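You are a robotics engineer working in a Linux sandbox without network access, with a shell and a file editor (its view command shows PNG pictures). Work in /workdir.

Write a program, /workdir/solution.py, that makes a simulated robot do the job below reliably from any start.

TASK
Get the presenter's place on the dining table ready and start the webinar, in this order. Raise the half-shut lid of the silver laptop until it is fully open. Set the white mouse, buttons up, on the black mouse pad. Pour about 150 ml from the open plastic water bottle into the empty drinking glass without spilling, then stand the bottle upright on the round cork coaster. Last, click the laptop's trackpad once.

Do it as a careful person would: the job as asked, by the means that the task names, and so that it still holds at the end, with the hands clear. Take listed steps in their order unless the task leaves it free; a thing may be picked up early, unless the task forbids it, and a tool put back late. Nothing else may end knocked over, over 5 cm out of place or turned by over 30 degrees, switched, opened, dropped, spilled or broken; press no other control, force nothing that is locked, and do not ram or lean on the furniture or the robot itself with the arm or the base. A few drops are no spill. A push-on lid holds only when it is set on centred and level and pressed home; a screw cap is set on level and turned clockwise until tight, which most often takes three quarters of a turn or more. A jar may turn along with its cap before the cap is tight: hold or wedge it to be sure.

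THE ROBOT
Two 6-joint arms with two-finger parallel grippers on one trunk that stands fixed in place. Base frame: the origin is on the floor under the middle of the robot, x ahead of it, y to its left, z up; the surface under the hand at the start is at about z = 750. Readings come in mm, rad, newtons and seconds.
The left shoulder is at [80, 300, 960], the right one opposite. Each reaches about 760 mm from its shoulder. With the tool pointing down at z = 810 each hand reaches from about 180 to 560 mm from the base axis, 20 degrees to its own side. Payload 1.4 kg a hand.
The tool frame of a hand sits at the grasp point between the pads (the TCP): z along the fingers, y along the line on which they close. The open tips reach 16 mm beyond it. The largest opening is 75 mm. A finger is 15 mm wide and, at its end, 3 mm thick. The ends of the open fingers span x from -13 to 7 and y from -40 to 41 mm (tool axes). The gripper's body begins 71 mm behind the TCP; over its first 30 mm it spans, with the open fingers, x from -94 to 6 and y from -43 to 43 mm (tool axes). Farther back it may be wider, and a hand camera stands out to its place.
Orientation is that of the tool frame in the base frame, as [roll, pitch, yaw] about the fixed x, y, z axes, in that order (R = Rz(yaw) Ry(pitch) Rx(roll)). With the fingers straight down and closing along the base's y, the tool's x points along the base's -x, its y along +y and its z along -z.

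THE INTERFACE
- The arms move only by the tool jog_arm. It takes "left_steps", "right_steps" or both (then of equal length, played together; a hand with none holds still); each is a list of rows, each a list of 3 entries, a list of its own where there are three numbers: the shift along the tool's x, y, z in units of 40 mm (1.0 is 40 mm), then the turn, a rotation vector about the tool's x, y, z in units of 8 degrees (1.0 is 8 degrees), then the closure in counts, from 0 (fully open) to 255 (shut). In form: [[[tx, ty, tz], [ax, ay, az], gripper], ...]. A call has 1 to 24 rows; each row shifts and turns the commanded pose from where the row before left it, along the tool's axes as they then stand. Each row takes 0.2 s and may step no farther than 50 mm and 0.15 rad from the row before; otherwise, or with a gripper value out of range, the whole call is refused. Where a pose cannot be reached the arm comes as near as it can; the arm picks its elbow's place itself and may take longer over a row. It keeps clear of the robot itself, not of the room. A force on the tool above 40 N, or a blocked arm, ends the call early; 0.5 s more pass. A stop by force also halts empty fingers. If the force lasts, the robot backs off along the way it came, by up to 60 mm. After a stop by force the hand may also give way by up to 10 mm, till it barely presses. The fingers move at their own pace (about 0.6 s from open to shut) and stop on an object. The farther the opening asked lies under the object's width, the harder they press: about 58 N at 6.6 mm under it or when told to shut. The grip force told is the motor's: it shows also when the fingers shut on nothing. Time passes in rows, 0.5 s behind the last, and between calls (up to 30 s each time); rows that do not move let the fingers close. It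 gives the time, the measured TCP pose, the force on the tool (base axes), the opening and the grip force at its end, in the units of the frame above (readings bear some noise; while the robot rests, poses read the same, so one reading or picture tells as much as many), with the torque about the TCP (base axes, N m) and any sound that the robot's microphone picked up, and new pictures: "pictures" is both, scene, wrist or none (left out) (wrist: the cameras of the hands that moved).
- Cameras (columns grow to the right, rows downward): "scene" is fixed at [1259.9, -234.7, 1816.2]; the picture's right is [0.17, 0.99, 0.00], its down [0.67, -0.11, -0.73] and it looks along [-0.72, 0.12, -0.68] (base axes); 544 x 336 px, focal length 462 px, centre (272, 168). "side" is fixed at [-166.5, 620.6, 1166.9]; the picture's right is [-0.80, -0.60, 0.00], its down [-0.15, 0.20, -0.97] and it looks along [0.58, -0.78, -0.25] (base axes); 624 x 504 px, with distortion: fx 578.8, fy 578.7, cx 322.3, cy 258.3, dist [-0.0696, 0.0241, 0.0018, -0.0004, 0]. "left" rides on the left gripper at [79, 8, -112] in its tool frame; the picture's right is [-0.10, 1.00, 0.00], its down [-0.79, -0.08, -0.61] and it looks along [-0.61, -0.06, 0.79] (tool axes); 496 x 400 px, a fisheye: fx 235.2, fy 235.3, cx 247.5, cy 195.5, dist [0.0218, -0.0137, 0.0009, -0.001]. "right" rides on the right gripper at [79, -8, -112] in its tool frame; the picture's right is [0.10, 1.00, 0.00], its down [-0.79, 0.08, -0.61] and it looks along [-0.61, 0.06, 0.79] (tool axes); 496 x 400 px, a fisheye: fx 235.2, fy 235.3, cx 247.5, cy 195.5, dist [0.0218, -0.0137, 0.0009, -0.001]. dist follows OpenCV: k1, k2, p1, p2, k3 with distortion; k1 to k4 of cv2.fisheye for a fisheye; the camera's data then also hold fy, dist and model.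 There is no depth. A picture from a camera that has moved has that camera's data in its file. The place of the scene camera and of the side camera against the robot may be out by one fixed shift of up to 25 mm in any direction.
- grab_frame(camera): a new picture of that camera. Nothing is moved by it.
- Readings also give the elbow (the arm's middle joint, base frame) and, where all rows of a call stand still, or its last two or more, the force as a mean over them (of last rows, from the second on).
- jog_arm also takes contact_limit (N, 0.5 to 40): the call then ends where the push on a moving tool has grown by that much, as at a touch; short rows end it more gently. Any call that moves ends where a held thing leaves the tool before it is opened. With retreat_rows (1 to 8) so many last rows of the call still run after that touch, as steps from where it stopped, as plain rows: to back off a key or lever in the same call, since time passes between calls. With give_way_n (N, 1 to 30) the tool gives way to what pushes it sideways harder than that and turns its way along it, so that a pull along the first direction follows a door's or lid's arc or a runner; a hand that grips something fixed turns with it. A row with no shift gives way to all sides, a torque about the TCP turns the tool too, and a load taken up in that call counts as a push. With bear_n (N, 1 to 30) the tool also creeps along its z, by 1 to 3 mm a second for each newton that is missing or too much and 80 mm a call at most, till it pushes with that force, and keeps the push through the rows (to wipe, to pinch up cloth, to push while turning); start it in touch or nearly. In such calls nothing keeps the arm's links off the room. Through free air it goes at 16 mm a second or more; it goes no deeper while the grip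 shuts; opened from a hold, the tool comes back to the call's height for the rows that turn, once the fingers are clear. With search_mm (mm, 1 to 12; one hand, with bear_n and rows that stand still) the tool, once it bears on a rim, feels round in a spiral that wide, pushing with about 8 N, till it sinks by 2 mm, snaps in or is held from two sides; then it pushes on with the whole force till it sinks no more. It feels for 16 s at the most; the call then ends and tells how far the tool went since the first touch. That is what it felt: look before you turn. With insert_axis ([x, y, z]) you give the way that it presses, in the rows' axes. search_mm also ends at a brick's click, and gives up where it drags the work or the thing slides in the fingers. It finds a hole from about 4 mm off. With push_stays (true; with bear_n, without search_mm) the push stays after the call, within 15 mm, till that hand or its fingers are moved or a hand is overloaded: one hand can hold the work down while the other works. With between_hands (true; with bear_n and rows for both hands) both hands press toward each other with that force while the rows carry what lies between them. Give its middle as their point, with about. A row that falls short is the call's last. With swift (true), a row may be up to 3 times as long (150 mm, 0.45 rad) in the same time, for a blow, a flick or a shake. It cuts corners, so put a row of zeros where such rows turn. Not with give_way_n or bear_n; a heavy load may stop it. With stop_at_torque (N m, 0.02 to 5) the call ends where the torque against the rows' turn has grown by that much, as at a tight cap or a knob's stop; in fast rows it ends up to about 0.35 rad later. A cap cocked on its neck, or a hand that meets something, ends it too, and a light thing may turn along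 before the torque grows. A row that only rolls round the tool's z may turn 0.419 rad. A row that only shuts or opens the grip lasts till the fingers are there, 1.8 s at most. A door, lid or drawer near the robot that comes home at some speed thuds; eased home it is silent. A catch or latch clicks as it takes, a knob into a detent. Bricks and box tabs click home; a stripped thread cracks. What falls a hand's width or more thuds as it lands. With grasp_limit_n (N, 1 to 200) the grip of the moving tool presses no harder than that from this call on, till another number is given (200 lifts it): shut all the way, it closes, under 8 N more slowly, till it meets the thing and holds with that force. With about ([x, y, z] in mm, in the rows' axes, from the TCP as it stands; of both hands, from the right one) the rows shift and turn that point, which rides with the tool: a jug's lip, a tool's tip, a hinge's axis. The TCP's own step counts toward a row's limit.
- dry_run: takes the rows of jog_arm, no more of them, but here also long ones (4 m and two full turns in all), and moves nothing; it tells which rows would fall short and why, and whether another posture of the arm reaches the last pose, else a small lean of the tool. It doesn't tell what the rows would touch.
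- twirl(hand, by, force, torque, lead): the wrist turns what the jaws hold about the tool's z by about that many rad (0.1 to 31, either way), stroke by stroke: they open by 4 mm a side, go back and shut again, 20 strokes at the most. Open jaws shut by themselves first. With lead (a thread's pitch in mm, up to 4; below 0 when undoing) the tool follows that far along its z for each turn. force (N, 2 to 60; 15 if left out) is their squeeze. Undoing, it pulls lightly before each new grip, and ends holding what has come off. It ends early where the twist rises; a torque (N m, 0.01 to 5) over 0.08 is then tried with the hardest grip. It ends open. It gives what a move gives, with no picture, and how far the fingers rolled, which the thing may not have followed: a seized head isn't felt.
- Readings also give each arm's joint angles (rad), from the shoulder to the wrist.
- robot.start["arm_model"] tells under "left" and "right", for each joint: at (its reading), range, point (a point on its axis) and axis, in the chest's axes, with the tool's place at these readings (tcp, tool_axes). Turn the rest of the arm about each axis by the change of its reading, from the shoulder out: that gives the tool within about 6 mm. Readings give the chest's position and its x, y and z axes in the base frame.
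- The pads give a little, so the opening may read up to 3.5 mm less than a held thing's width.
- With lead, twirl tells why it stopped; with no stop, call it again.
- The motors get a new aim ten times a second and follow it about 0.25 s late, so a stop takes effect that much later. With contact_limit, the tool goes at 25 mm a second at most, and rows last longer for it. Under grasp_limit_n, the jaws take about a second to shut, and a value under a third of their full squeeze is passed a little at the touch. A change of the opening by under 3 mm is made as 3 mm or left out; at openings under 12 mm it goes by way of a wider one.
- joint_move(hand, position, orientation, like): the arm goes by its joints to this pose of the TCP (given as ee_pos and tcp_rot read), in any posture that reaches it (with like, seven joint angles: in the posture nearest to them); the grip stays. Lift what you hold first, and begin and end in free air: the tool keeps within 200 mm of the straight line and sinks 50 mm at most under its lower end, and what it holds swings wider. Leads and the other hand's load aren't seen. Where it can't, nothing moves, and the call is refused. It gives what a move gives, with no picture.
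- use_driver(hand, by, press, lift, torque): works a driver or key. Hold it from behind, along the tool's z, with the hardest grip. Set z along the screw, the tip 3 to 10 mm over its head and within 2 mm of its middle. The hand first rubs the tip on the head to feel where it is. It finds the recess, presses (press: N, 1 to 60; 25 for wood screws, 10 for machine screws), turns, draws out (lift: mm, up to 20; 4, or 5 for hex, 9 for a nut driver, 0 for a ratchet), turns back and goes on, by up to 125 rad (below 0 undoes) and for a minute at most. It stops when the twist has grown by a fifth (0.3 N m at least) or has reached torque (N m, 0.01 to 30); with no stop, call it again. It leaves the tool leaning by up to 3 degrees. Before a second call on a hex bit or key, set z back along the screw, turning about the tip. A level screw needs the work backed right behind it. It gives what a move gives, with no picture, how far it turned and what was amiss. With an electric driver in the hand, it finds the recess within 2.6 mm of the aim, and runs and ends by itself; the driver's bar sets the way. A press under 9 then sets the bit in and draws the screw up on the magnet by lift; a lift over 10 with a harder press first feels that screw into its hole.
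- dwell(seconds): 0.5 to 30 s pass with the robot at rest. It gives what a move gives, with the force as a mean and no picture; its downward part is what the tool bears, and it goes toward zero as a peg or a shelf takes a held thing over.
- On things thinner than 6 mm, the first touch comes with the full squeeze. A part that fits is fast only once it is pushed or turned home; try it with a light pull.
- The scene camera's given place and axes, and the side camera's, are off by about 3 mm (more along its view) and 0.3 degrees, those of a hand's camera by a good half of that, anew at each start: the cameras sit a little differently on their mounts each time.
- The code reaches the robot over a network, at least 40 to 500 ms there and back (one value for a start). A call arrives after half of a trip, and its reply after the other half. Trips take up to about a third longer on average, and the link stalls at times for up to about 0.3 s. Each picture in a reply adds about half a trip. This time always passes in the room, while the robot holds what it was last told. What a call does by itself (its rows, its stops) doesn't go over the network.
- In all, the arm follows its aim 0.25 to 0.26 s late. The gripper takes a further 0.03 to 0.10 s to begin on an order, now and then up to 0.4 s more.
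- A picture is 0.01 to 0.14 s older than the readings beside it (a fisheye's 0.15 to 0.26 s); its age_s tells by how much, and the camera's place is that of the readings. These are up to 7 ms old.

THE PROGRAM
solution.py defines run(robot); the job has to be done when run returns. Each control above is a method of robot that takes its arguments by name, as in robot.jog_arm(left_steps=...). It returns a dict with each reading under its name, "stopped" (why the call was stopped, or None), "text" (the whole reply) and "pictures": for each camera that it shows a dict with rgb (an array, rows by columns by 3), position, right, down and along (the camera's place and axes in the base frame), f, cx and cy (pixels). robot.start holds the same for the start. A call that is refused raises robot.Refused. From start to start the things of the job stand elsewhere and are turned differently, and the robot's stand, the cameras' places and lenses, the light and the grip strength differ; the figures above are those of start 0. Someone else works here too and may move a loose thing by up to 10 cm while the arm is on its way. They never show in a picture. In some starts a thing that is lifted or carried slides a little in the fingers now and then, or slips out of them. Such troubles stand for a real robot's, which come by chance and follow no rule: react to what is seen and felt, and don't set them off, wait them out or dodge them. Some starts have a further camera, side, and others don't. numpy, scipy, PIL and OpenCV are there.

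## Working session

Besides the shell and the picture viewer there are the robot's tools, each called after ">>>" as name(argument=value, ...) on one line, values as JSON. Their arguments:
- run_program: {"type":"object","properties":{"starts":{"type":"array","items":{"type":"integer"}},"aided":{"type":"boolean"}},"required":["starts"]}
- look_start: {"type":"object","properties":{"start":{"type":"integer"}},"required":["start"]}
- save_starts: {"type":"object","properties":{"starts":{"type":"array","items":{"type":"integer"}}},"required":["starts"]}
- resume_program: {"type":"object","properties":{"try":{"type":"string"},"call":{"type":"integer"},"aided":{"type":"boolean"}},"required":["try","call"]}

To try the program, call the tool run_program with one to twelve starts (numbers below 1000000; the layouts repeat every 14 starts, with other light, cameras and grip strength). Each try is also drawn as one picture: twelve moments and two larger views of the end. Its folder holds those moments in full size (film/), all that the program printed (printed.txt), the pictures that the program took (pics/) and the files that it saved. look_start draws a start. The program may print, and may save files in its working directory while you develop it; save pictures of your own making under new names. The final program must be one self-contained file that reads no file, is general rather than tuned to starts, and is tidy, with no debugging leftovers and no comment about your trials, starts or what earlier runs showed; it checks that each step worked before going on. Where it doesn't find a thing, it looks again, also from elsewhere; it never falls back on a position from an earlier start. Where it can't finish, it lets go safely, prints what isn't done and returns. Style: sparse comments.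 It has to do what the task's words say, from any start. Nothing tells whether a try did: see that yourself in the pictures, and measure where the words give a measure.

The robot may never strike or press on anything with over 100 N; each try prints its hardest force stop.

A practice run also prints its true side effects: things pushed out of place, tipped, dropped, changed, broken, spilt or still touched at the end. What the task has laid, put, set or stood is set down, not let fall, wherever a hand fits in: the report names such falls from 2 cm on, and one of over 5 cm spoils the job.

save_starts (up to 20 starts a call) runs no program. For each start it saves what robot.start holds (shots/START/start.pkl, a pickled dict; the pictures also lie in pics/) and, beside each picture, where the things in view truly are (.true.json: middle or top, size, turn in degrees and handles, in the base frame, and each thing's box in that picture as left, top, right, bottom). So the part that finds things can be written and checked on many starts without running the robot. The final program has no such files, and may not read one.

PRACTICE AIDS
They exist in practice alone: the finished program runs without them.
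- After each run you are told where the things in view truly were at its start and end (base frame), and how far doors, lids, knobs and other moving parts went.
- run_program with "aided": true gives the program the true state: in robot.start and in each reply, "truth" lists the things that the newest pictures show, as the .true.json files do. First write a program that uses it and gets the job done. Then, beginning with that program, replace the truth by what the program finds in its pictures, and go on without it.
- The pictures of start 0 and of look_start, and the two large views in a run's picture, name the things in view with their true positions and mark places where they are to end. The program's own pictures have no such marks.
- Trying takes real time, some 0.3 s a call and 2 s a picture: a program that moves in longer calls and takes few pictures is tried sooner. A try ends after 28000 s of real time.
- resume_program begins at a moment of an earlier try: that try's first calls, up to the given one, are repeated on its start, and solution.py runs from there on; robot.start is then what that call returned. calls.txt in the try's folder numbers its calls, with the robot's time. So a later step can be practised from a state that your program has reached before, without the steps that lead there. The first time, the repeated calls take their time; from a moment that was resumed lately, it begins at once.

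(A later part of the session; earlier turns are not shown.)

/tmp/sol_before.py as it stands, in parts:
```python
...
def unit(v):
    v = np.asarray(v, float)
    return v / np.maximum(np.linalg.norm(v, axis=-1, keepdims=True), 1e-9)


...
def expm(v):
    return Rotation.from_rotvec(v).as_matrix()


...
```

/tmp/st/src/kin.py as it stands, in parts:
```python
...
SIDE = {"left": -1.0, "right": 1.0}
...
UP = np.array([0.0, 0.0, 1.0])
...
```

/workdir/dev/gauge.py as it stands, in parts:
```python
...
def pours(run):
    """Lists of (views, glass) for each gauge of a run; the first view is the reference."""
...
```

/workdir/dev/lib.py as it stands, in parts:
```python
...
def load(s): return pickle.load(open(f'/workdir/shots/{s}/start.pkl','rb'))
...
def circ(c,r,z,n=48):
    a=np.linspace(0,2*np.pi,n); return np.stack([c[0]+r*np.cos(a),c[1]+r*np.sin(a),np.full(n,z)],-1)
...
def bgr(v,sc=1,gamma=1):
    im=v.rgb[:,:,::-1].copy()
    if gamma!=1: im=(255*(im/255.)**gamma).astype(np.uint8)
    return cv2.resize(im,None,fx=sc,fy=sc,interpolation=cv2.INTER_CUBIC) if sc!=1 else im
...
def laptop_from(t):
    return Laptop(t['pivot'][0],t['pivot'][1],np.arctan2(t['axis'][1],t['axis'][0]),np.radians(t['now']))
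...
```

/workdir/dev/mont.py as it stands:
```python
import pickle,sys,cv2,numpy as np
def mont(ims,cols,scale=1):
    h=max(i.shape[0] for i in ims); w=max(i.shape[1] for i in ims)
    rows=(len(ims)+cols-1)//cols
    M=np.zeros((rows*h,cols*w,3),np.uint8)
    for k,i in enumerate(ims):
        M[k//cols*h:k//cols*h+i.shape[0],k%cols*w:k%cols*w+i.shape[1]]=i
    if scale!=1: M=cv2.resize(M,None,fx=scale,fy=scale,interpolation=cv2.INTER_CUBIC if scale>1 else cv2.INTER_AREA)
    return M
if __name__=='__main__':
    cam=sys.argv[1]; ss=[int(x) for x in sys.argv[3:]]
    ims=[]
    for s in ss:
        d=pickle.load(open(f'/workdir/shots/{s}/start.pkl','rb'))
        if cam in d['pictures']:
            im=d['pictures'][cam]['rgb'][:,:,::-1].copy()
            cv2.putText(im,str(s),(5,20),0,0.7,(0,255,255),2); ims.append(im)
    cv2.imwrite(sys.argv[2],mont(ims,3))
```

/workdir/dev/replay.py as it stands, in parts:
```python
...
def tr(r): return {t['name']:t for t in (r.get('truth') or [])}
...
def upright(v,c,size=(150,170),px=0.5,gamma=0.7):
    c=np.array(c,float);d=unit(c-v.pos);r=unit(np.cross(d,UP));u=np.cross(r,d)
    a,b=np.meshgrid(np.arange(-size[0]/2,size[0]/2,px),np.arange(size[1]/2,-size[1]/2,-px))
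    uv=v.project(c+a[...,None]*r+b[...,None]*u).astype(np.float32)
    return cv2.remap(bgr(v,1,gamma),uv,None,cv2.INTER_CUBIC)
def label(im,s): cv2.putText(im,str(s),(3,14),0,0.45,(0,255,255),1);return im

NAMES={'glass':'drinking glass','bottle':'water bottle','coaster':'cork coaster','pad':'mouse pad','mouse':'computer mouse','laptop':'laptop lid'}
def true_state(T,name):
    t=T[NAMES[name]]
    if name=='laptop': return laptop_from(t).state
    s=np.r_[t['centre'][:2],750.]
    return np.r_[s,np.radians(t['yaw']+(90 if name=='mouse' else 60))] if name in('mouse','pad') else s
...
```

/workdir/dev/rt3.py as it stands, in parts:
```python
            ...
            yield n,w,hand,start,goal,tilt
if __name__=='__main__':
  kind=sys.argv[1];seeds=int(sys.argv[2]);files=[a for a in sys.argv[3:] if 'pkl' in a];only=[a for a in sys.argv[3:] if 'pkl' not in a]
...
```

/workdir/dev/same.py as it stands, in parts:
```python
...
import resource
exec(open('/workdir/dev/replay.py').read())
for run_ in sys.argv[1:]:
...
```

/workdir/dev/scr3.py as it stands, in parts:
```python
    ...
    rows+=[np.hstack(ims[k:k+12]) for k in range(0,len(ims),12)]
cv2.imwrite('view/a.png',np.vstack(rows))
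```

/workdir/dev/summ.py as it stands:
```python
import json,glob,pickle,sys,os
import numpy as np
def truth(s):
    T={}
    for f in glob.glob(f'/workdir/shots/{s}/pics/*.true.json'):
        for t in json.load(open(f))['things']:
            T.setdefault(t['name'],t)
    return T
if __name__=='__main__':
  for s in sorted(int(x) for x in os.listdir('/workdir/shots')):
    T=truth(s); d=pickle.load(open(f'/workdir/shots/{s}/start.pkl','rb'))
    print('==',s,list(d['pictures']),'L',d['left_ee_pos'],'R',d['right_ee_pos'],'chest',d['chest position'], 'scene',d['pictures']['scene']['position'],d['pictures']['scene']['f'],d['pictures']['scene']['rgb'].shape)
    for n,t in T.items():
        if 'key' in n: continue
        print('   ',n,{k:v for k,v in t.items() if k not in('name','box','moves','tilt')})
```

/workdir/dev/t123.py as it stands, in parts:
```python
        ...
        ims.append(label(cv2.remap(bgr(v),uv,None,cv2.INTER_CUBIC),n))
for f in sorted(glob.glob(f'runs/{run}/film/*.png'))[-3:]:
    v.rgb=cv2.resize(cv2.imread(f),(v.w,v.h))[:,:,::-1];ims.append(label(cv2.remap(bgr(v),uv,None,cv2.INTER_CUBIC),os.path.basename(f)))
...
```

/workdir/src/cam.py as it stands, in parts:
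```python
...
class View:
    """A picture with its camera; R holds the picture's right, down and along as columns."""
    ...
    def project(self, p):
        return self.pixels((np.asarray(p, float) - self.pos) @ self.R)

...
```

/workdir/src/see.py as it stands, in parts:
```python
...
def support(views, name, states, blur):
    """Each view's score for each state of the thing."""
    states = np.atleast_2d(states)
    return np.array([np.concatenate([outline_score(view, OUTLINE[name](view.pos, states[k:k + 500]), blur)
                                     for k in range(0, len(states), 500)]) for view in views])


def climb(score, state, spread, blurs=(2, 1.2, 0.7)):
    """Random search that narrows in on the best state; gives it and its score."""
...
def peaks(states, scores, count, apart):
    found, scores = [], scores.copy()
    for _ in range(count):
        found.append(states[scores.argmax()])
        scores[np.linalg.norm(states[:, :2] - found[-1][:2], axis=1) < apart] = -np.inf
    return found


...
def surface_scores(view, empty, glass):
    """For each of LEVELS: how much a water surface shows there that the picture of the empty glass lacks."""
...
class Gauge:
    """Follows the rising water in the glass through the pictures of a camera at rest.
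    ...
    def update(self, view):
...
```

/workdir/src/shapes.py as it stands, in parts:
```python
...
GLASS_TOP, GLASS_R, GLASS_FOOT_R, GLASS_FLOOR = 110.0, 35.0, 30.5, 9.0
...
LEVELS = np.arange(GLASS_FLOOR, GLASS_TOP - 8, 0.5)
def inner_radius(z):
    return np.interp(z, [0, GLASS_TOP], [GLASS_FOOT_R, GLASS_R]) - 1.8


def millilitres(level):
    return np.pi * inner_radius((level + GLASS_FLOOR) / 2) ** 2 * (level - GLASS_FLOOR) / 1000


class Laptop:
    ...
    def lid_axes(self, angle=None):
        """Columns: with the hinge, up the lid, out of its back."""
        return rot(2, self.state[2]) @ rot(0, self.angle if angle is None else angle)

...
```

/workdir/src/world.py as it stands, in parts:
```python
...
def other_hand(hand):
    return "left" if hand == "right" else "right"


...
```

```bash
cd /workdir; export OMP_NUM_THREADS=1 OPENBLAS_NUM_THREADS=1; cat > dev/vf.py <<'EOF'
# from saved pictures alone: the glass at the end of the pour (red ring 150 ml, yellow ticks 120 and 180 ml) and the screen before and after the click
exec(open('/workdir/dev/replay.py').read())
def view(f):
    d=json.load(open(f[:-3]+'json'));d['rgb']=cv2.imread(f)[:,:,::-1].copy();n=f.split('_')[-1][:-4];v=View(d,n if n in SIDE else None);v.call=int(os.path.basename(f).split('_')[0]);return v
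lev=lambda ml:np.interp(ml,millilitres(LEVELS),LEVELS)
def series(run):
    F=sorted(glob.glob(run+'/pics/*.png'));T=truth(int(run.split('start')[1])%14);out=[]
    for g in [list(g) for k,g in itertools.groupby(F,lambda f:f.split('_')[-1])]:
        if len(g)<10 or int(os.path.basename(g[0]).split('_')[0])<40: continue
        A=[view(f) for f in g];A=[v for v in A if np.linalg.norm(v.pos-A[len(A)//2].pos)<3];V=[A[1],A[2],A[-1]];c=true_state(T,'glass');found=[]
        for dz in range(-28,29,7):
            S=c+np.stack(np.meshgrid(np.arange(-120,121,3),np.arange(-120,121,3),dz),-1).reshape(-1,3);S=S[np.linalg.norm(S-V[0].pos,axis=1)>130]
            found+=[climb(lambda S,b:support(V,'glass',S,b).sum(0),s,np.array([3.,3,3])) for s in peaks(S,support(V[::2],'glass',S,1.2).sum(0),3,12)]
        best=max(found,key=lambda x:x[1])[0];P0,R0=V[0].pos,V[0].R
        def put(x,W):
            E=expm(x[3:]*[1,1,0])
            for v in W: v.pos,v.R=best+x[:3]+E@(P0-best),E@R0
        def sc(X,b):
            o=[]
            for x in X: put(x,V);o.append(support(V,'glass',best,b).sum())
            return np.array(o)
        put(climb(sc,np.zeros(6),np.array([2,2,2,.03,.03,0]),(1.2,0.7))[0],A);out.append((A,best))
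    return out
def tile(v,best,marks,px=0.6):
    im=upright(v,best+[0,0,60],(96,140),px);cc=best+[0,0,60];d=unit(cc-v.pos);r=unit(np.cross(d,UP));u=np.cross(r,d)
    for z,col,n in marks:
        P=circ(best,inner_radius(z),best[2]+z,n) if n else best+z*UP-inner_radius(z)*unit(d*[1,1,0])[None]
        P=P-v.pos;P=P*(np.linalg.norm(cc-v.pos)/(P@d))[:,None]
        for x,y in zip((P@r+48)/px,(70-P@u)/px): cv2.circle(im,(int(x),int(y)),1,col,-1)
    return im
if __name__=='__main__':
  rows=[]
  for run in sorted(p for a in sys.argv[1:] for p in glob.glob('runs/'+a) if os.path.exists(p+'/film.png')):
    F=sorted(glob.glob(run+'/pics/*.png'));T=truth(int(run.split('start')[1])%14);G=series(run)
    tiles=[tile(v,G[-1][1],((lev(150),(0,0,255),17),(lev(120),(0,255,255),0),(lev(180),(0,255,255),0))) for v in G[-1][0][-2:]] if G else [np.zeros((234,160,3),np.uint8)]*2
    v=view(run+'/pics/000_scene.png');v.rgb=cv2.resize(cv2.imread(sorted(glob.glob(run+'/film/*.png'))[-1]),(v.w,v.h))[:,:,::-1]
    L=laptop_from(T['laptop lid']);a,b=np.meshgrid(np.linspace(-1,1,160)*185,np.linspace(250,0,117));ax=L.lid_axes(np.radians(107));P=L.hinge-a[...,None]*ax[:,0]+b[...,None]*ax[:,1]
    last=view([f for f in F if 'scene' in f][-1])
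    tiles.append(np.vstack([cv2.remap(bgr(w),w.project(P).astype(np.float32),None,cv2.INTER_CUBIC) for w in(last,v)]))
    rows.append(label(np.hstack(tiles),run.split('start')[1]))
  while len(rows)%3: rows.append(0*rows[0])
  cv2.imwrite('view/a.png',np.vstack([np.hstack(rows[k:k+3]) for k in range(0,len(rows),3)]))
EOF
cat > dev/vg.py <<'EOF'
exec(open('/workdir/dev/vf.py').read().split("if __name__")[0])
ims=[]
for run in sys.argv[1:]:
    for A,best in series('runs/'+run):
        g=Gauge(A[0],best,GLASS_FLOOR);T=[]
        for v in A[1:]:
            try: g.update(v);e=''
            except Again: e='X'
            s=surface_scores(v,A[0],best);T.append((v,g.level,g.wet,s.max(),LEVELS[s.argmax()],g.outline,e))
        print(run,len(A),' '.join(f'{v.call}:{l:.0f}{"w"*w}({m:.1f}@{z:.0f},o{o:.2f}{e})' for v,l,w,m,z,o,e in T))
        for k in np.unique(np.linspace(0,len(T)-1,min(len(T),24)).astype(int)): ims.append(label(tile(T[k][0],best,[(T[k][1],(0,0,255),11)],0.8),T[k][0].call))
        while len(ims)%12: ims.append(0*ims[0])
cv2.imwrite('view/b.png',np.vstack([np.hstack(ims[k:k+12]) for k in range(0,len(ims),12)]))
EOF
python3 dev/vf.py '044_*' & python3 dev/vg.py 044_start165 044_start160; wait
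```

```text
Traceback (most recent call last):
  File "/workdir/dev/vg.py", line 10, in <module>
    print(run,len(A),' '.join(f'{v.call}:{l:.0f}{"w"*w}({m:.1f}@{z:.0f},o{o:.2f}{e})' for v,l,w,m,z,o,e in T))
                     ~~~~~~~~^^^^^^^^^^^^^^^^^^^^^^^^^^^^^^^^^^^^^^^^^^^^^^^^^^^^^^^^^^^^^^^^^^^^^^^^^^^^^^^^
  File "/workdir/dev/vg.py", line 10, in <genexpr>
    print(run,len(A),' '.join(f'{v.call}:{l:.0f}{"w"*w}({m:.1f}@{z:.0f},o{o:.2f}{e})' for v,l,w,m,z,o,e in T))
                                                 ~~~^~
TypeError: can't multiply sequence by non-int of type 'numpy.bool'
```

View /workdir/view/a.png

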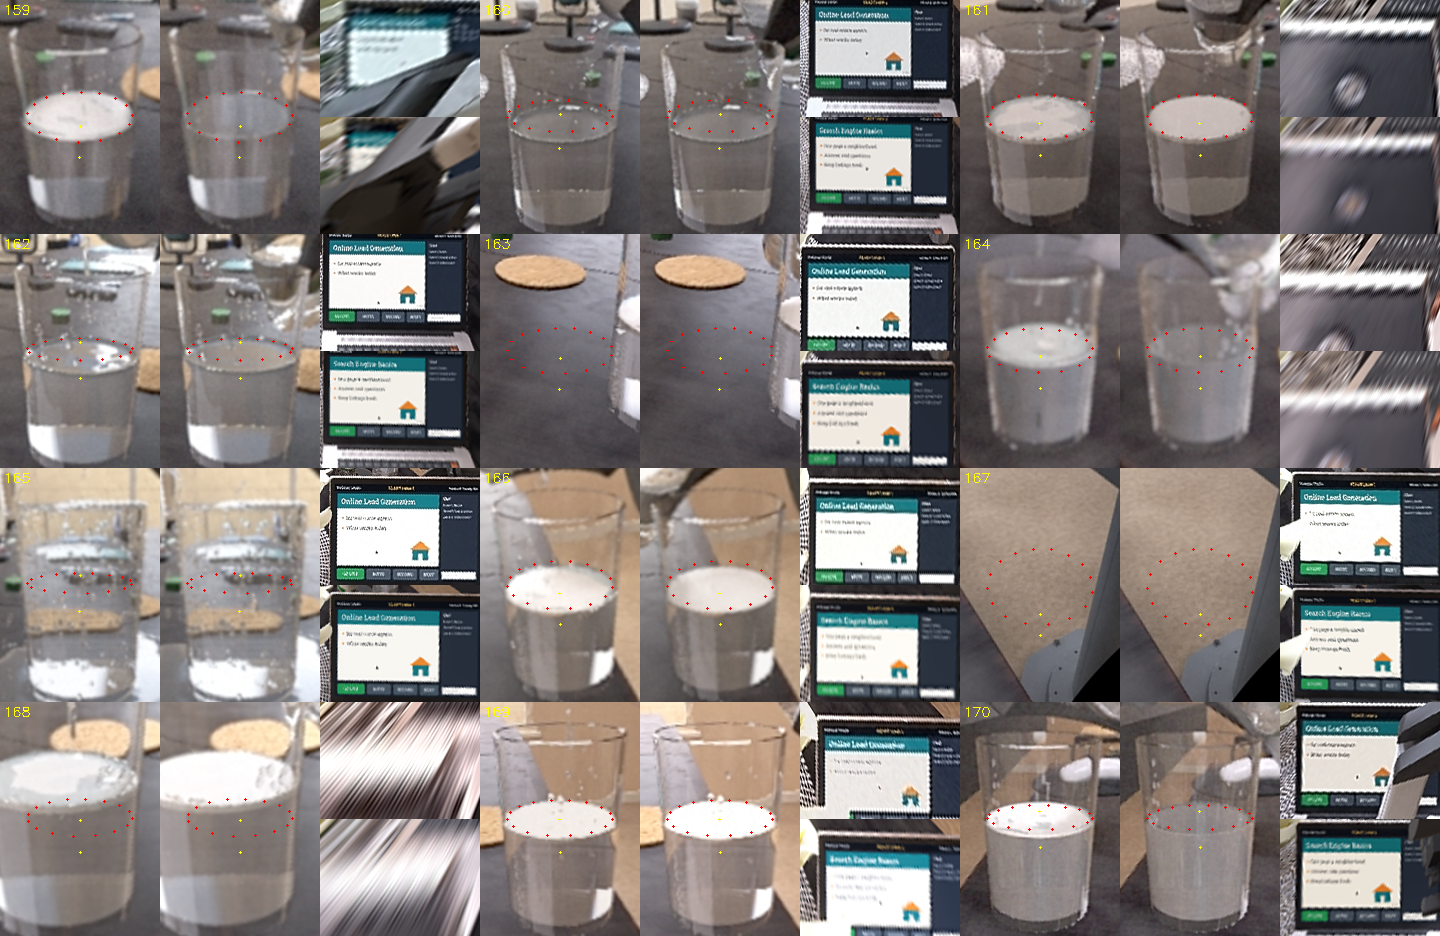

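View /workdir/view/b.png

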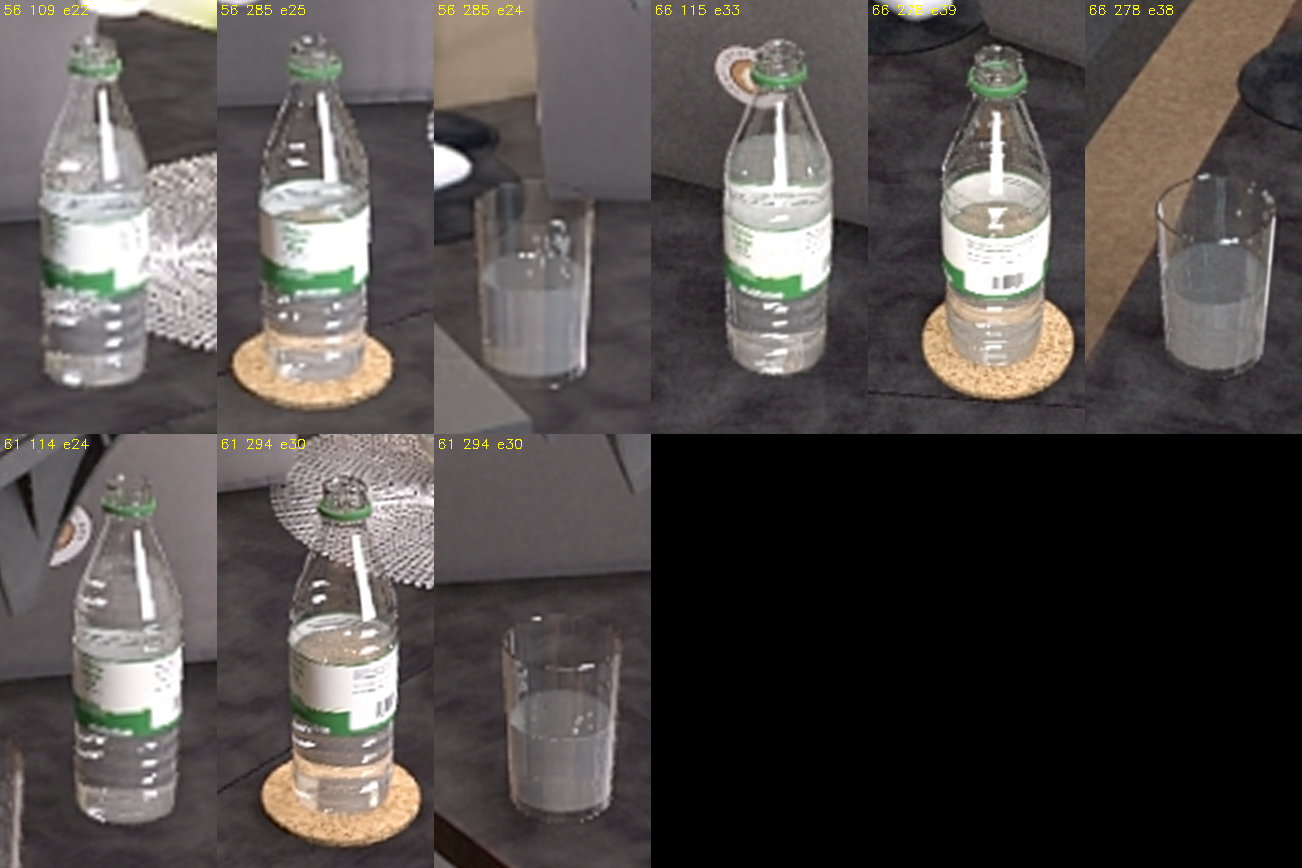

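```bash
cd /workdir; export OMP_NUM_THREADS=1 OPENBLAS_NUM_THREADS=1; sed -i 's/"w"\*w/"w"*int(w)/' dev/vg.py; python3 dev/vg.py 044_start165 044_start160; ls -a runs/044_start165 runs/044_start165/film
```

```text
044_start165 38 225:9(0.1@77,o0.36) 227:9(0.1@78,o0.35) 229:9(0.2@78,o0.29) 231:9(0.1@78,o0.26) 233:9(0.2@77,o0.25) 235:9(0.1@72,o0.30) 237:9(0.1@77,o0.27) 240:9(0.2@102,o0.24) 242:9(0.1@71,o0.23) 244:9(0.1@78,o0.22) 246:9(0.2@78,o0.22) 248:9(0.1@77,o0.22) 250:9(0.1@78,o0.23) 252:9(0.1@91,o0.23) 254:9(0.1@92,o0.24) 256:9(0.2@90,o0.29) 258:9(0.2@92,o0.31) 261:9w(0.6@9,o0.30) 263:10w(0.9@10,o0.30) 265:16w(0.8@16,o0.32) 267:20w(0.5@21,o0.34) 269:20w(0.8@20,o0.33) 271:20w(0.8@20,o0.29) 273:20w(1.0@20,o0.22) 275:20w(1.0@20,o0.24) 277:20w(1.0@20,o0.26) 279:20w(1.0@20,o0.27) 281:20w(1.0@20,o0.27) 283:20w(1.0@20,o0.26) 286:20w(1.1@20,o0.28) 288:20w(1.0@20,o0.45) 290:20w(1.0@20,o0.43) 292:21w(0.7@21,o0.37) 294:20w(0.8@40,o0.36) 296:22w(0.7@40,o0.29) 298:20w(0.8@40,o0.29) 300:20w(0.7@20,o0.29)
044_start160 35 268:9(-0.0@97,o0.37) 270:9(-0.0@102,o0.36) 272:9(-0.0@102,o0.39) 274:9(-0.0@98,o0.38) 276:9(0.0@102,o0.40) 278:9(0.1@102,o0.40) 280:9(0.1@100,o0.37) 282:9(0.0@98,o0.35) 285:9(0.0@31,o0.35) 287:9(0.1@31,o0.35) 289:9(0.1@31,o0.35) 291:9(0.1@97,o0.35) 293:9(0.1@97,o0.35) 295:9(0.2@97,o0.37) 297:9w(1.3@9,o0.36) 299:10w(2.2@10,o0.35) 301:15w(2.4@15,o0.39) 303:20w(2.4@20,o0.41) 305:26w(2.3@26,o0.38) 307:31w(2.3@31,o0.40) 310:36w(2.2@37,o0.39) 312:42w(2.3@42,o0.37) 314:44w(1.9@44,o0.38) 316:46w(1.9@47,o0.38) 318:48w(2.0@48,o0.39) 320:50w(2.0@50,o0.36) 322:52w(1.9@52,o0.36) 324:52w(2.1@52,o0.36) 326:52w(2.1@52,o0.36) 328:54w(2.1@54,o0.35) 330:53w(1.4@53,o0.37) 332:54w(2.0@54,o0.36) 335:55w(1.3@55,o0.36) 337:55w(1.3@55,o0.33)
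runs/044_start165:
.
..
calls.txt
film
film.png
pics
printed.txt
solution.py

runs/044_start165/film:
.
..
00_0s.png
01_39s.png
02_84s.png
03_108s.png
04_135s.png
05_164s.png
06_204s.png
07_238s.png
08_292s.png
09_329s.png
10_344s.png
11_375s.png
```

View /workdir/view/b.png

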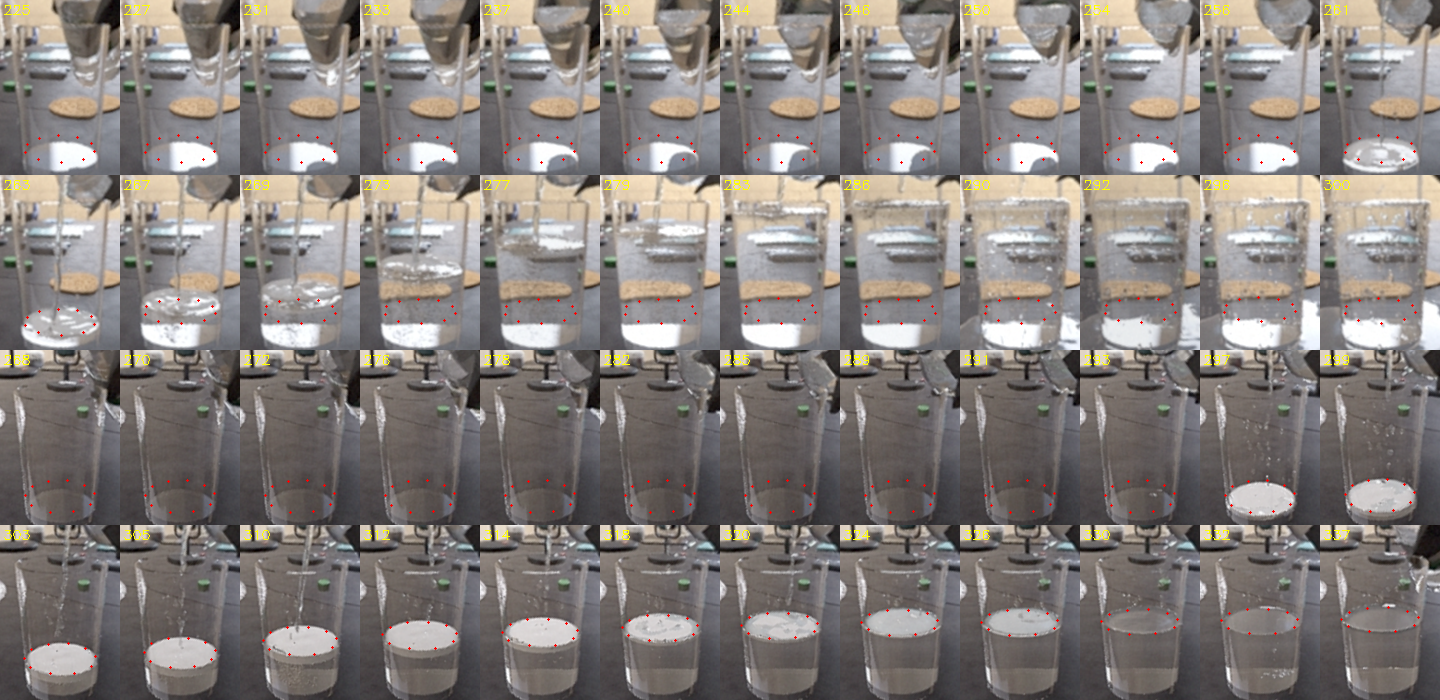

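```bash
cd /workdir; export OMP_NUM_THREADS=1 OPENBLAS_NUM_THREADS=1; ls cache/pour_* | wc -l; ls runs/*/notes.pkl | wc -l; cat > dev/pt.py <<'EOF'
# per logged pour: the hand's turn since the reference picture, the time and the gauge's level
exec(open('/workdir/dev/gauge.py').read().split("if __name__")[0])
out={}
for f in sorted(glob.glob('runs/0[34]*/notes.pkl')):
    run=f.split('/')[1]
    if int(run[:3])<35: continue
    try: P=pours(run)
    except Exception as e: print(run,'skip',e);continue
    if not P: continue
    log=pickle.load(open(f'runs/{run}/log.pkl','rb'))
    for n,(V,glass) in enumerate(P):
        h=other_hand(V[0].hand)
        def rd(c):
            while 'time_s' not in log[c][2] or h+'_tcp_rot' not in log[c][2]: c-=1
            return log[c][2]
        Rs=[Rotation.from_euler('xyz',rd(v.call)[h+'_tcp_rot']) for v in V]
        turn=[np.degrees((R*Rs[0].inv()).magnitude()) for R in Rs]
        tilt=[tr(rd(v.call)).get('water bottle',{}).get('tilt') or v.tilt for v in V]
        out[run,n]=dict(turn=turn,t=[v.t for v in V],tilt=tilt,S=np.array([surface_scores(v,V[0],glass) for v in V[1:]]),o=[support([v],'glass',glass,1.2).item() for v in V[1:]],call=[v.call for v in V])
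pickle.dump(out,open('cache/pt.pkl','wb'));print(len(out))
EOF
time python3 dev/pt.py
```

```text
87
143
46
real	1m19.334s
user	1m5.435s
sys	0m3.263s
```

```bash
cd /workdir; export OMP_NUM_THREADS=1 OPENBLAS_NUM_THREADS=1; ls runs | cut -c1-3 | uniq -c | tr '\n' ' '; python3 -c "import matplotlib; print(matplotlib.__version__)"; cat > dev/pt2.py <<'EOF'
exec(open('/workdir/dev/lib.py').read())
D=pickle.load(open('cache/pt.pkl','rb'))
def old(S,level=GLASS_FLOOR):
    ev=-np.abs(LEVELS-level);ceil=level+20;wet=False;out=[];rise=LEVELS[:,None]-LEVELS;cost=np.where(rise<0,-0.3*rise,0.01*rise+0.001*rise**2)
    for s in S:
        ev=(ev-cost).max(1)+np.maximum(s-0.3,0)*(LEVELS<ceil);k=ev.argmax();wet=wet or s[k]>0.5 or s.max()>0.8;ceil+=12*wet;out.append((LEVELS[k],wet,s[k]))
    return np.array(out,float)
if __name__=='__main__':
  for (run,n),d in D.items():
    L=old(d['S']);w=int(L[:,1].argmax());tu=np.array(d['turn'][1:]);ml=millilitres(L[:,0]);t=np.array(d['t'][1:])
    at=lambda v:np.interp(v,np.maximum.accumulate(ml[w:-1])+np.arange(len(ml[w:-1]))*1e-3,tu[w:-1]) if len(ml[w:-1]) else 0
    print(run[:3],run[9:],n,'N',len(L),'wet',w,'turn %.1f'%tu[w],'ml0 %.0f'%ml[w],'| 30:%.1f 60:%.1f 100:%.1f 140:%.1f end %.1f'%tuple(np.r_[at([30,60,100,140]),tu[-2]]-tu[w]),'ml %.0f'%ml[-1],'dt %.1f'%np.median(np.diff(t)),'score %.1f min %.1f'%(np.median(L[w:,2]),L[w:,2].min()),d['tilt'][w+1])
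EOF
python3 dev/pt2.py
```

```text
      1 002       2 003       1 004       1 005       1 006       1 007       7 008       7 009       2 010       1 011       1 012       3 013       1 014       1 015       1 016       1 017       1 018       3 019       8 020       1 021       1 022       1 023       2 024       8 025      10 026       3 027      12 028       1 029       1 030       1 031       1 032       3 033       1 034       6 035       6 036       1 037      12 038      12 039       8 040       6 041       6 042      12 043      12 044 038 122 0 N 32 wet 16 turn 35.6 ml0 11 | 30:1.3 60:3.0 100:4.5 140:6.1 end 6.2 ml 150 dt 1.6 score 1.7 min 0.7 None
038 123 0 N 34 wet 18 turn 38.5 ml0 20 | 30:0.6 60:1.9 100:3.0 140:4.6 end 4.5 ml 151 dt 1.4 score 2.4 min 0.9 None
038 124 0 N 35 wet 18 turn 39.0 ml0 9 | 30:1.9 60:3.1 100:4.1 140:5.4 end 5.9 ml 153 dt 1.6 score 1.8 min 0.4 None
038 125 0 N 41 wet 23 turn 55.1 ml0 17 | 30:0.7 60:2.2 100:3.1 140:4.8 end 5.3 ml 147 dt 1.3 score 2.2 min 1.1 None
038 126 0 N 31 wet 16 turn 39.1 ml0 12 | 30:1.5 60:3.3 100:4.0 140:5.6 end 6.0 ml 148 dt 1.5 score 2.5 min 1.8 None
038 127 0 N 33 wet 17 turn 39.7 ml0 8 | 30:1.6 60:3.3 100:4.5 140:5.7 end 6.3 ml 151 dt 1.5 score 2.4 min 2.2 None
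038 128 0 N 34 wet 19 turn 41.9 ml0 16 | 30:0.8 60:2.0 100:2.7 140:4.3 end 4.5 ml 148 dt 1.3 score 2.0 min 1.4 None
038 129 0 N 33 wet 19 turn 43.8 ml0 23 | 30:0.1 60:0.8 100:1.9 140:3.3 end 3.2 ml 148 dt 1.3 score 2.5 min 2.0 None
038 130 0 N 35 wet 17 turn 38.3 ml0 13 | 30:2.5 60:3.9 100:5.0 140:6.3 end 6.5 ml 151 dt 1.5 score 1.1 min 0.5 None
038 131 0 N 35 wet 18 turn 37.2 ml0 15 | 30:1.1 60:2.3 100:3.1 140:4.4 end 5.1 ml 154 dt 2.0 score 1.9 min 0.9 None
038 132 0 N 31 wet 17 turn 36.6 ml0 20 | 30:0.7 60:2.2 100:3.9 140:4.9 end 5.0 ml 151 dt 1.4 score 0.7 min 0.4 None
038 133 0 N 30 wet 14 turn 33.4 ml0 0 | 30:3.6 60:6.1 100:7.8 140:9.5 end 9.6 ml 151 dt 1.7 score 1.5 min -0.3 None
039 112 0 N 30 wet 18 turn 37.2 ml0 26 | 30:0.2 60:1.7 100:2.6 140:3.6 end 3.9 ml 150 dt 1.8 score 0.8 min 0.6 None
039 119 0 N 32 wet 16 turn 35.2 ml0 15 | 30:1.3 60:3.4 100:4.6 140:6.1 end 6.9 ml 151 dt 1.9 score 2.4 min 2.2 None
039 125 0 N 34 wet 16 turn 34.9 ml0 13 | 30:1.4 60:3.0 100:4.5 140:5.7 end 6.5 ml 151 dt 1.3 score 2.6 min 2.2 None
039 135 0 N 35 wet 19 turn 40.1 ml0 12 | 30:1.4 60:2.9 100:3.6 140:4.9 end 5.2 ml 150 dt 1.5 score 2.2 min 1.7 None
039 136 0 N 31 wet 16 turn 35.6 ml0 8 | 30:2.4 60:3.6 100:5.3 140:7.0 end 7.1 ml 145 dt 1.3 score 1.9 min 1.5 None
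039 137 0 N 33 wet 18 turn 38.9 ml0 11 | 30:1.3 60:3.2 100:3.8 140:4.9 end 5.4 ml 151 dt 1.7 score 2.6 min 1.1 None
039 138 0 N 31 wet 16 turn 34.0 ml0 11 | 30:1.4 60:3.3 100:4.5 140:6.0 end 6.0 ml 147 dt 1.5 score 2.2 min 1.6 None
039 139 0 N 35 wet 19 turn 42.1 ml0 30 | 30:0.0 60:0.7 100:2.2 140:3.0 end 3.4 ml 148 dt 1.6 score 2.4 min 1.6 None
039 140 0 N 33 wet 17 turn 35.9 ml0 7 | 30:1.8 60:3.2 100:4.4 140:5.5 end 6.0 ml 150 dt 1.5 score 1.5 min 0.6 None
039 141 0 N 32 wet 17 turn 34.3 ml0 16 | 30:1.1 60:2.7 100:4.4 140:5.4 end 5.6 ml 147 dt 1.4 score 2.6 min 2.3 None
039 142 0 N 29 wet 17 turn 38.7 ml0 12 | 30:0.6 60:2.1 100:3.2 140:5.0 end 4.9 ml 153 dt 1.9 score 1.4 min 1.2 None
040 134 0 N 33 wet 18 turn 39.3 ml0 15 | 30:1.2 60:2.4 100:3.3 140:4.7 end 5.0 ml 147 dt 1.3 score 2.3 min 2.2 None
040 135 0 N 32 wet 18 turn 39.5 ml0 5 | 30:2.1 60:3.3 100:4.4 140:5.9 end 5.9 ml 144 dt 1.5 score 2.3 min 1.6 None
040 136 0 N 31 wet 16 turn 36.6 ml0 9 | 30:1.6 60:3.1 100:4.5 140:6.2 end 6.4 ml 144 dt 1.3 score 1.7 min 1.5 None
040 140 0 N 27 wet 17 turn 36.0 ml0 21 | 30:0.3 60:1.2 100:2.7 140:3.2 end 3.2 ml 141 dt 1.4 score 2.2 min 1.6 None
040 143 0 N 31 wet 16 turn 34.5 ml0 12 | 30:1.9 60:3.5 100:4.7 140:6.0 end 6.6 ml 147 dt 1.4 score 2.7 min 2.1 None
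040 144 0 N 31 wet 13 turn 30.6 ml0 9 | 30:3.3 60:6.9 100:9.5 140:10.9 end 11.2 ml 148 dt 1.7 score 2.3 min 1.0 None
040 145 0 N 34 wet 18 turn 38.5 ml0 11 | 30:2.0 60:3.0 100:3.8 140:4.7 end 4.8 ml 150 dt 1.3 score 1.9 min 1.3 None
040 146 0 N 33 wet 16 turn 35.7 ml0 53 | 30:0.0 60:4.1 100:5.3 140:7.0 end 6.7 ml 148 dt 1.3 score 1.3 min 0.8 None
041 0 0 N 36 wet 18 turn 37.6 ml0 16 | 30:1.0 60:2.1 100:3.6 140:3.9 end 4.6 ml 148 dt 1.3 score 2.3 min 0.5 84
041 10 0 N 29 wet 18 turn 40.3 ml0 21 | 30:0.6 60:3.3 100:4.0 140:4.5 end 4.4 ml 148 dt 1.5 score 0.7 min -0.2 83
041 13 0 N 30 wet 17 turn 37.6 ml0 9 | 30:2.2 60:3.3 100:4.9 140:6.0 end 6.3 ml 147 dt 2.0 score 1.1 min 0.9 82
041 2 0 N 34 wet 13 turn 29.6 ml0 9 | 30:3.3 60:5.7 100:7.9 140:9.7 end 10.1 ml 154 dt 1.4 score 1.3 min 0.4 73
041 8 0 N 32 wet 17 turn 36.1 ml0 15 | 30:1.4 60:3.1 100:3.8 140:5.3 end 5.6 ml 148 dt 1.3 score 2.5 min 2.2 80
042 1 0 N 31 wet 17 turn 38.6 ml0 8 | 30:1.7 60:3.0 100:4.4 140:5.5 end 5.7 ml 141 dt 1.5 score 1.7 min 0.9 82
042 12 0 N 31 wet 17 turn 36.9 ml0 20 | 30:0.4 60:1.9 100:3.3 140:4.6 end 4.6 ml 150 dt 1.5 score 2.0 min 1.9 81
042 16 0 N 30 wet 18 turn 39.6 ml0 9 | 30:1.1 60:2.4 100:3.4 140:5.2 end 5.2 ml 139 dt 1.4 score 1.3 min 1.2 83
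042 3 0 N 32 wet 18 turn 38.2 ml0 8 | 30:2.0 60:3.4 100:4.4 140:5.7 end 5.8 ml 147 dt 1.6 score 2.5 min 2.1 82
042 6 0 N 29 wet 14 turn 31.4 ml0 9 | 30:2.3 60:4.9 100:6.8 140:8.3 end 9.2 ml 148 dt 1.8 score 2.5 min 2.3 75
043 149 0 N 28 wet 16 turn 34.5 ml0 0 | 30:2.8 60:4.7 100:6.0 140:7.6 end 7.7 ml 145 dt 2.1 score 1.1 min 0.7 None
043 151 0 N 32 wet 16 turn 34.5 ml0 17 | 30:1.0 60:3.3 100:4.6 140:6.0 end 6.1 ml 148 dt 1.8 score 2.4 min 1.3 None
043 152 0 N 33 wet 17 turn 36.6 ml0 11 | 30:1.3 60:3.2 100:4.1 140:5.3 end 5.9 ml 150 dt 2.4 score 2.1 min 1.0 None
043 154 0 N 31 wet 19 turn 38.7 ml0 12 | 30:1.3 60:2.9 100:4.0 140:5.1 end 5.0 ml 147 dt 2.3 score 2.4 min 1.3 None
043 155 0 N 30 wet 15 turn 32.8 ml0 12 | 30:1.2 60:3.8 100:5.1 140:6.5 end 6.5 ml 148 dt 1.9 score 2.3 min 0.6 NoneTraceback (most recent call last):
  File "<string>", line 1, in <module>
    import matplotlib; print(matplotlib.__version__)
    ^^^^^^^^^^^^^^^^^
ModuleNotFoundError: No module named 'matplotlib'
```

```bash
cd /workdir; export OMP_NUM_THREADS=1 OPENBLAS_NUM_THREADS=1; cat > dev/pk.py <<'EOF'
# packs every recorded pour: cropped pictures, camera, glass, the pouring hand's turn
exec(open('/workdir/dev/gauge.py').read().split("if __name__")[0])
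exec(open('/workdir/dev/vf.py').read().split("if __name__")[0].split('\n',2)[2])
os.makedirs('cache/pk',exist_ok=True);part=int(sys.argv[1])
def pack(name,V,glass,turn,t,tilt):
    pickle.dump(dict(V=[dict(v.__dict__,grey=None,edges={}) for v in V],glass=glass,turn=turn,t=t,tilt=tilt),open(f'cache/pk/{name}.pkl','wb'))
for i,f in enumerate(sorted(glob.glob('runs/0[234]*/notes.pkl'))):
    run=f.split('/')[1]
    if i%2!=part or int(run[:3])<26: continue
    try: P=pours(run)
    except Exception as e: print(run,'skip',e);continue
    if not P: continue
    log=pickle.load(open(f'runs/{run}/log.pkl','rb'))
    for n,(V,glass) in enumerate(P):
        h=other_hand(V[0].hand)
        def rd(c):
            while h+'_tcp_rot' not in log[c][2]: c-=1
            return log[c][2]
        Rs=[Rotation.from_euler('xyz',rd(v.call)[h+'_tcp_rot']) for v in V]
        pack(f'{run}_{n}',V,glass,[np.degrees((R*Rs[0].inv()).magnitude()) for R in Rs],[v.t for v in V],[v.tilt for v in V])
for run in ['044_start165','044_start162'][part::2]:
    for n,(A,best) in enumerate(series('runs/'+run)): pack(f'{run}_{n}',A,best,None,None,None)
EOF
(python3 dev/pk.py 0 & python3 dev/pk.py 1; wait); ls cache/pk | wc -l; du -sh cache/pk; sed -n 222,230p runs/044_start165/calls.txt
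```

```text
71
1.8G	cache/pk
222 278.6 s jog_arm
223 278.7 s grab_frame
224 280.1 s jog_arm
225 280.2 s grab_frame
226 281.5 s jog_arm
227 281.6 s grab_frame
228 283.0 s jog_arm
229 283.1 s grab_frame
230 284.4 s jog_arm
```

```bash
cd /workdir && ls && wc -l src/*.py && cmp solution.py bak/044/solution.py && echo same && cat dev/build.sh dev/all.sh
```

```text
__pycache__
bak
cache
dev
exp
pics
runs
shots
solution.py
src
start0
view
  177 src/calib.py
   79 src/cam.py
    9 src/head.py
  425 src/job.py
  109 src/kin.py
  153 src/plan.py
  163 src/rig.py
  266 src/see.py
   91 src/shapes.py
  158 src/watch.py
  207 src/world.py
 1837 total
same
#!/bin/bash
# usage: build.sh [exp file]   (no argument: logged build; "final": plain build)
cd /workdir; : > solution.py; first=1
for f in $(cat src/ORDER); do [ -f src/$f.py ] || continue; [ $first = 1 ] || printf '\n\n' >> solution.py; first=0; cat src/$f.py >> solution.py; done
if [ "$1" != final ]; then [ -n "$1" ] && cat $1 >> solution.py; cat dev/logwrap.py >> solution.py; fi
python3 -m py_compile solution.py && wc -l solution.py
#!/bin/bash
cd /workdir; export OMP_NUM_THREADS=1 OPENBLAS_NUM_THREADS=1
(python3 dev/ideal.py 0 1 2 3 4 5 6 > /tmp/o1 2>&1 &  python3 dev/ideal.py 7 8 9 10 11 12 13 > /tmp/o2 2>&1; wait); cat /tmp/o1 /tmp/o2 | grep -v resisted | cut -c1-200 | uniq -c
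```

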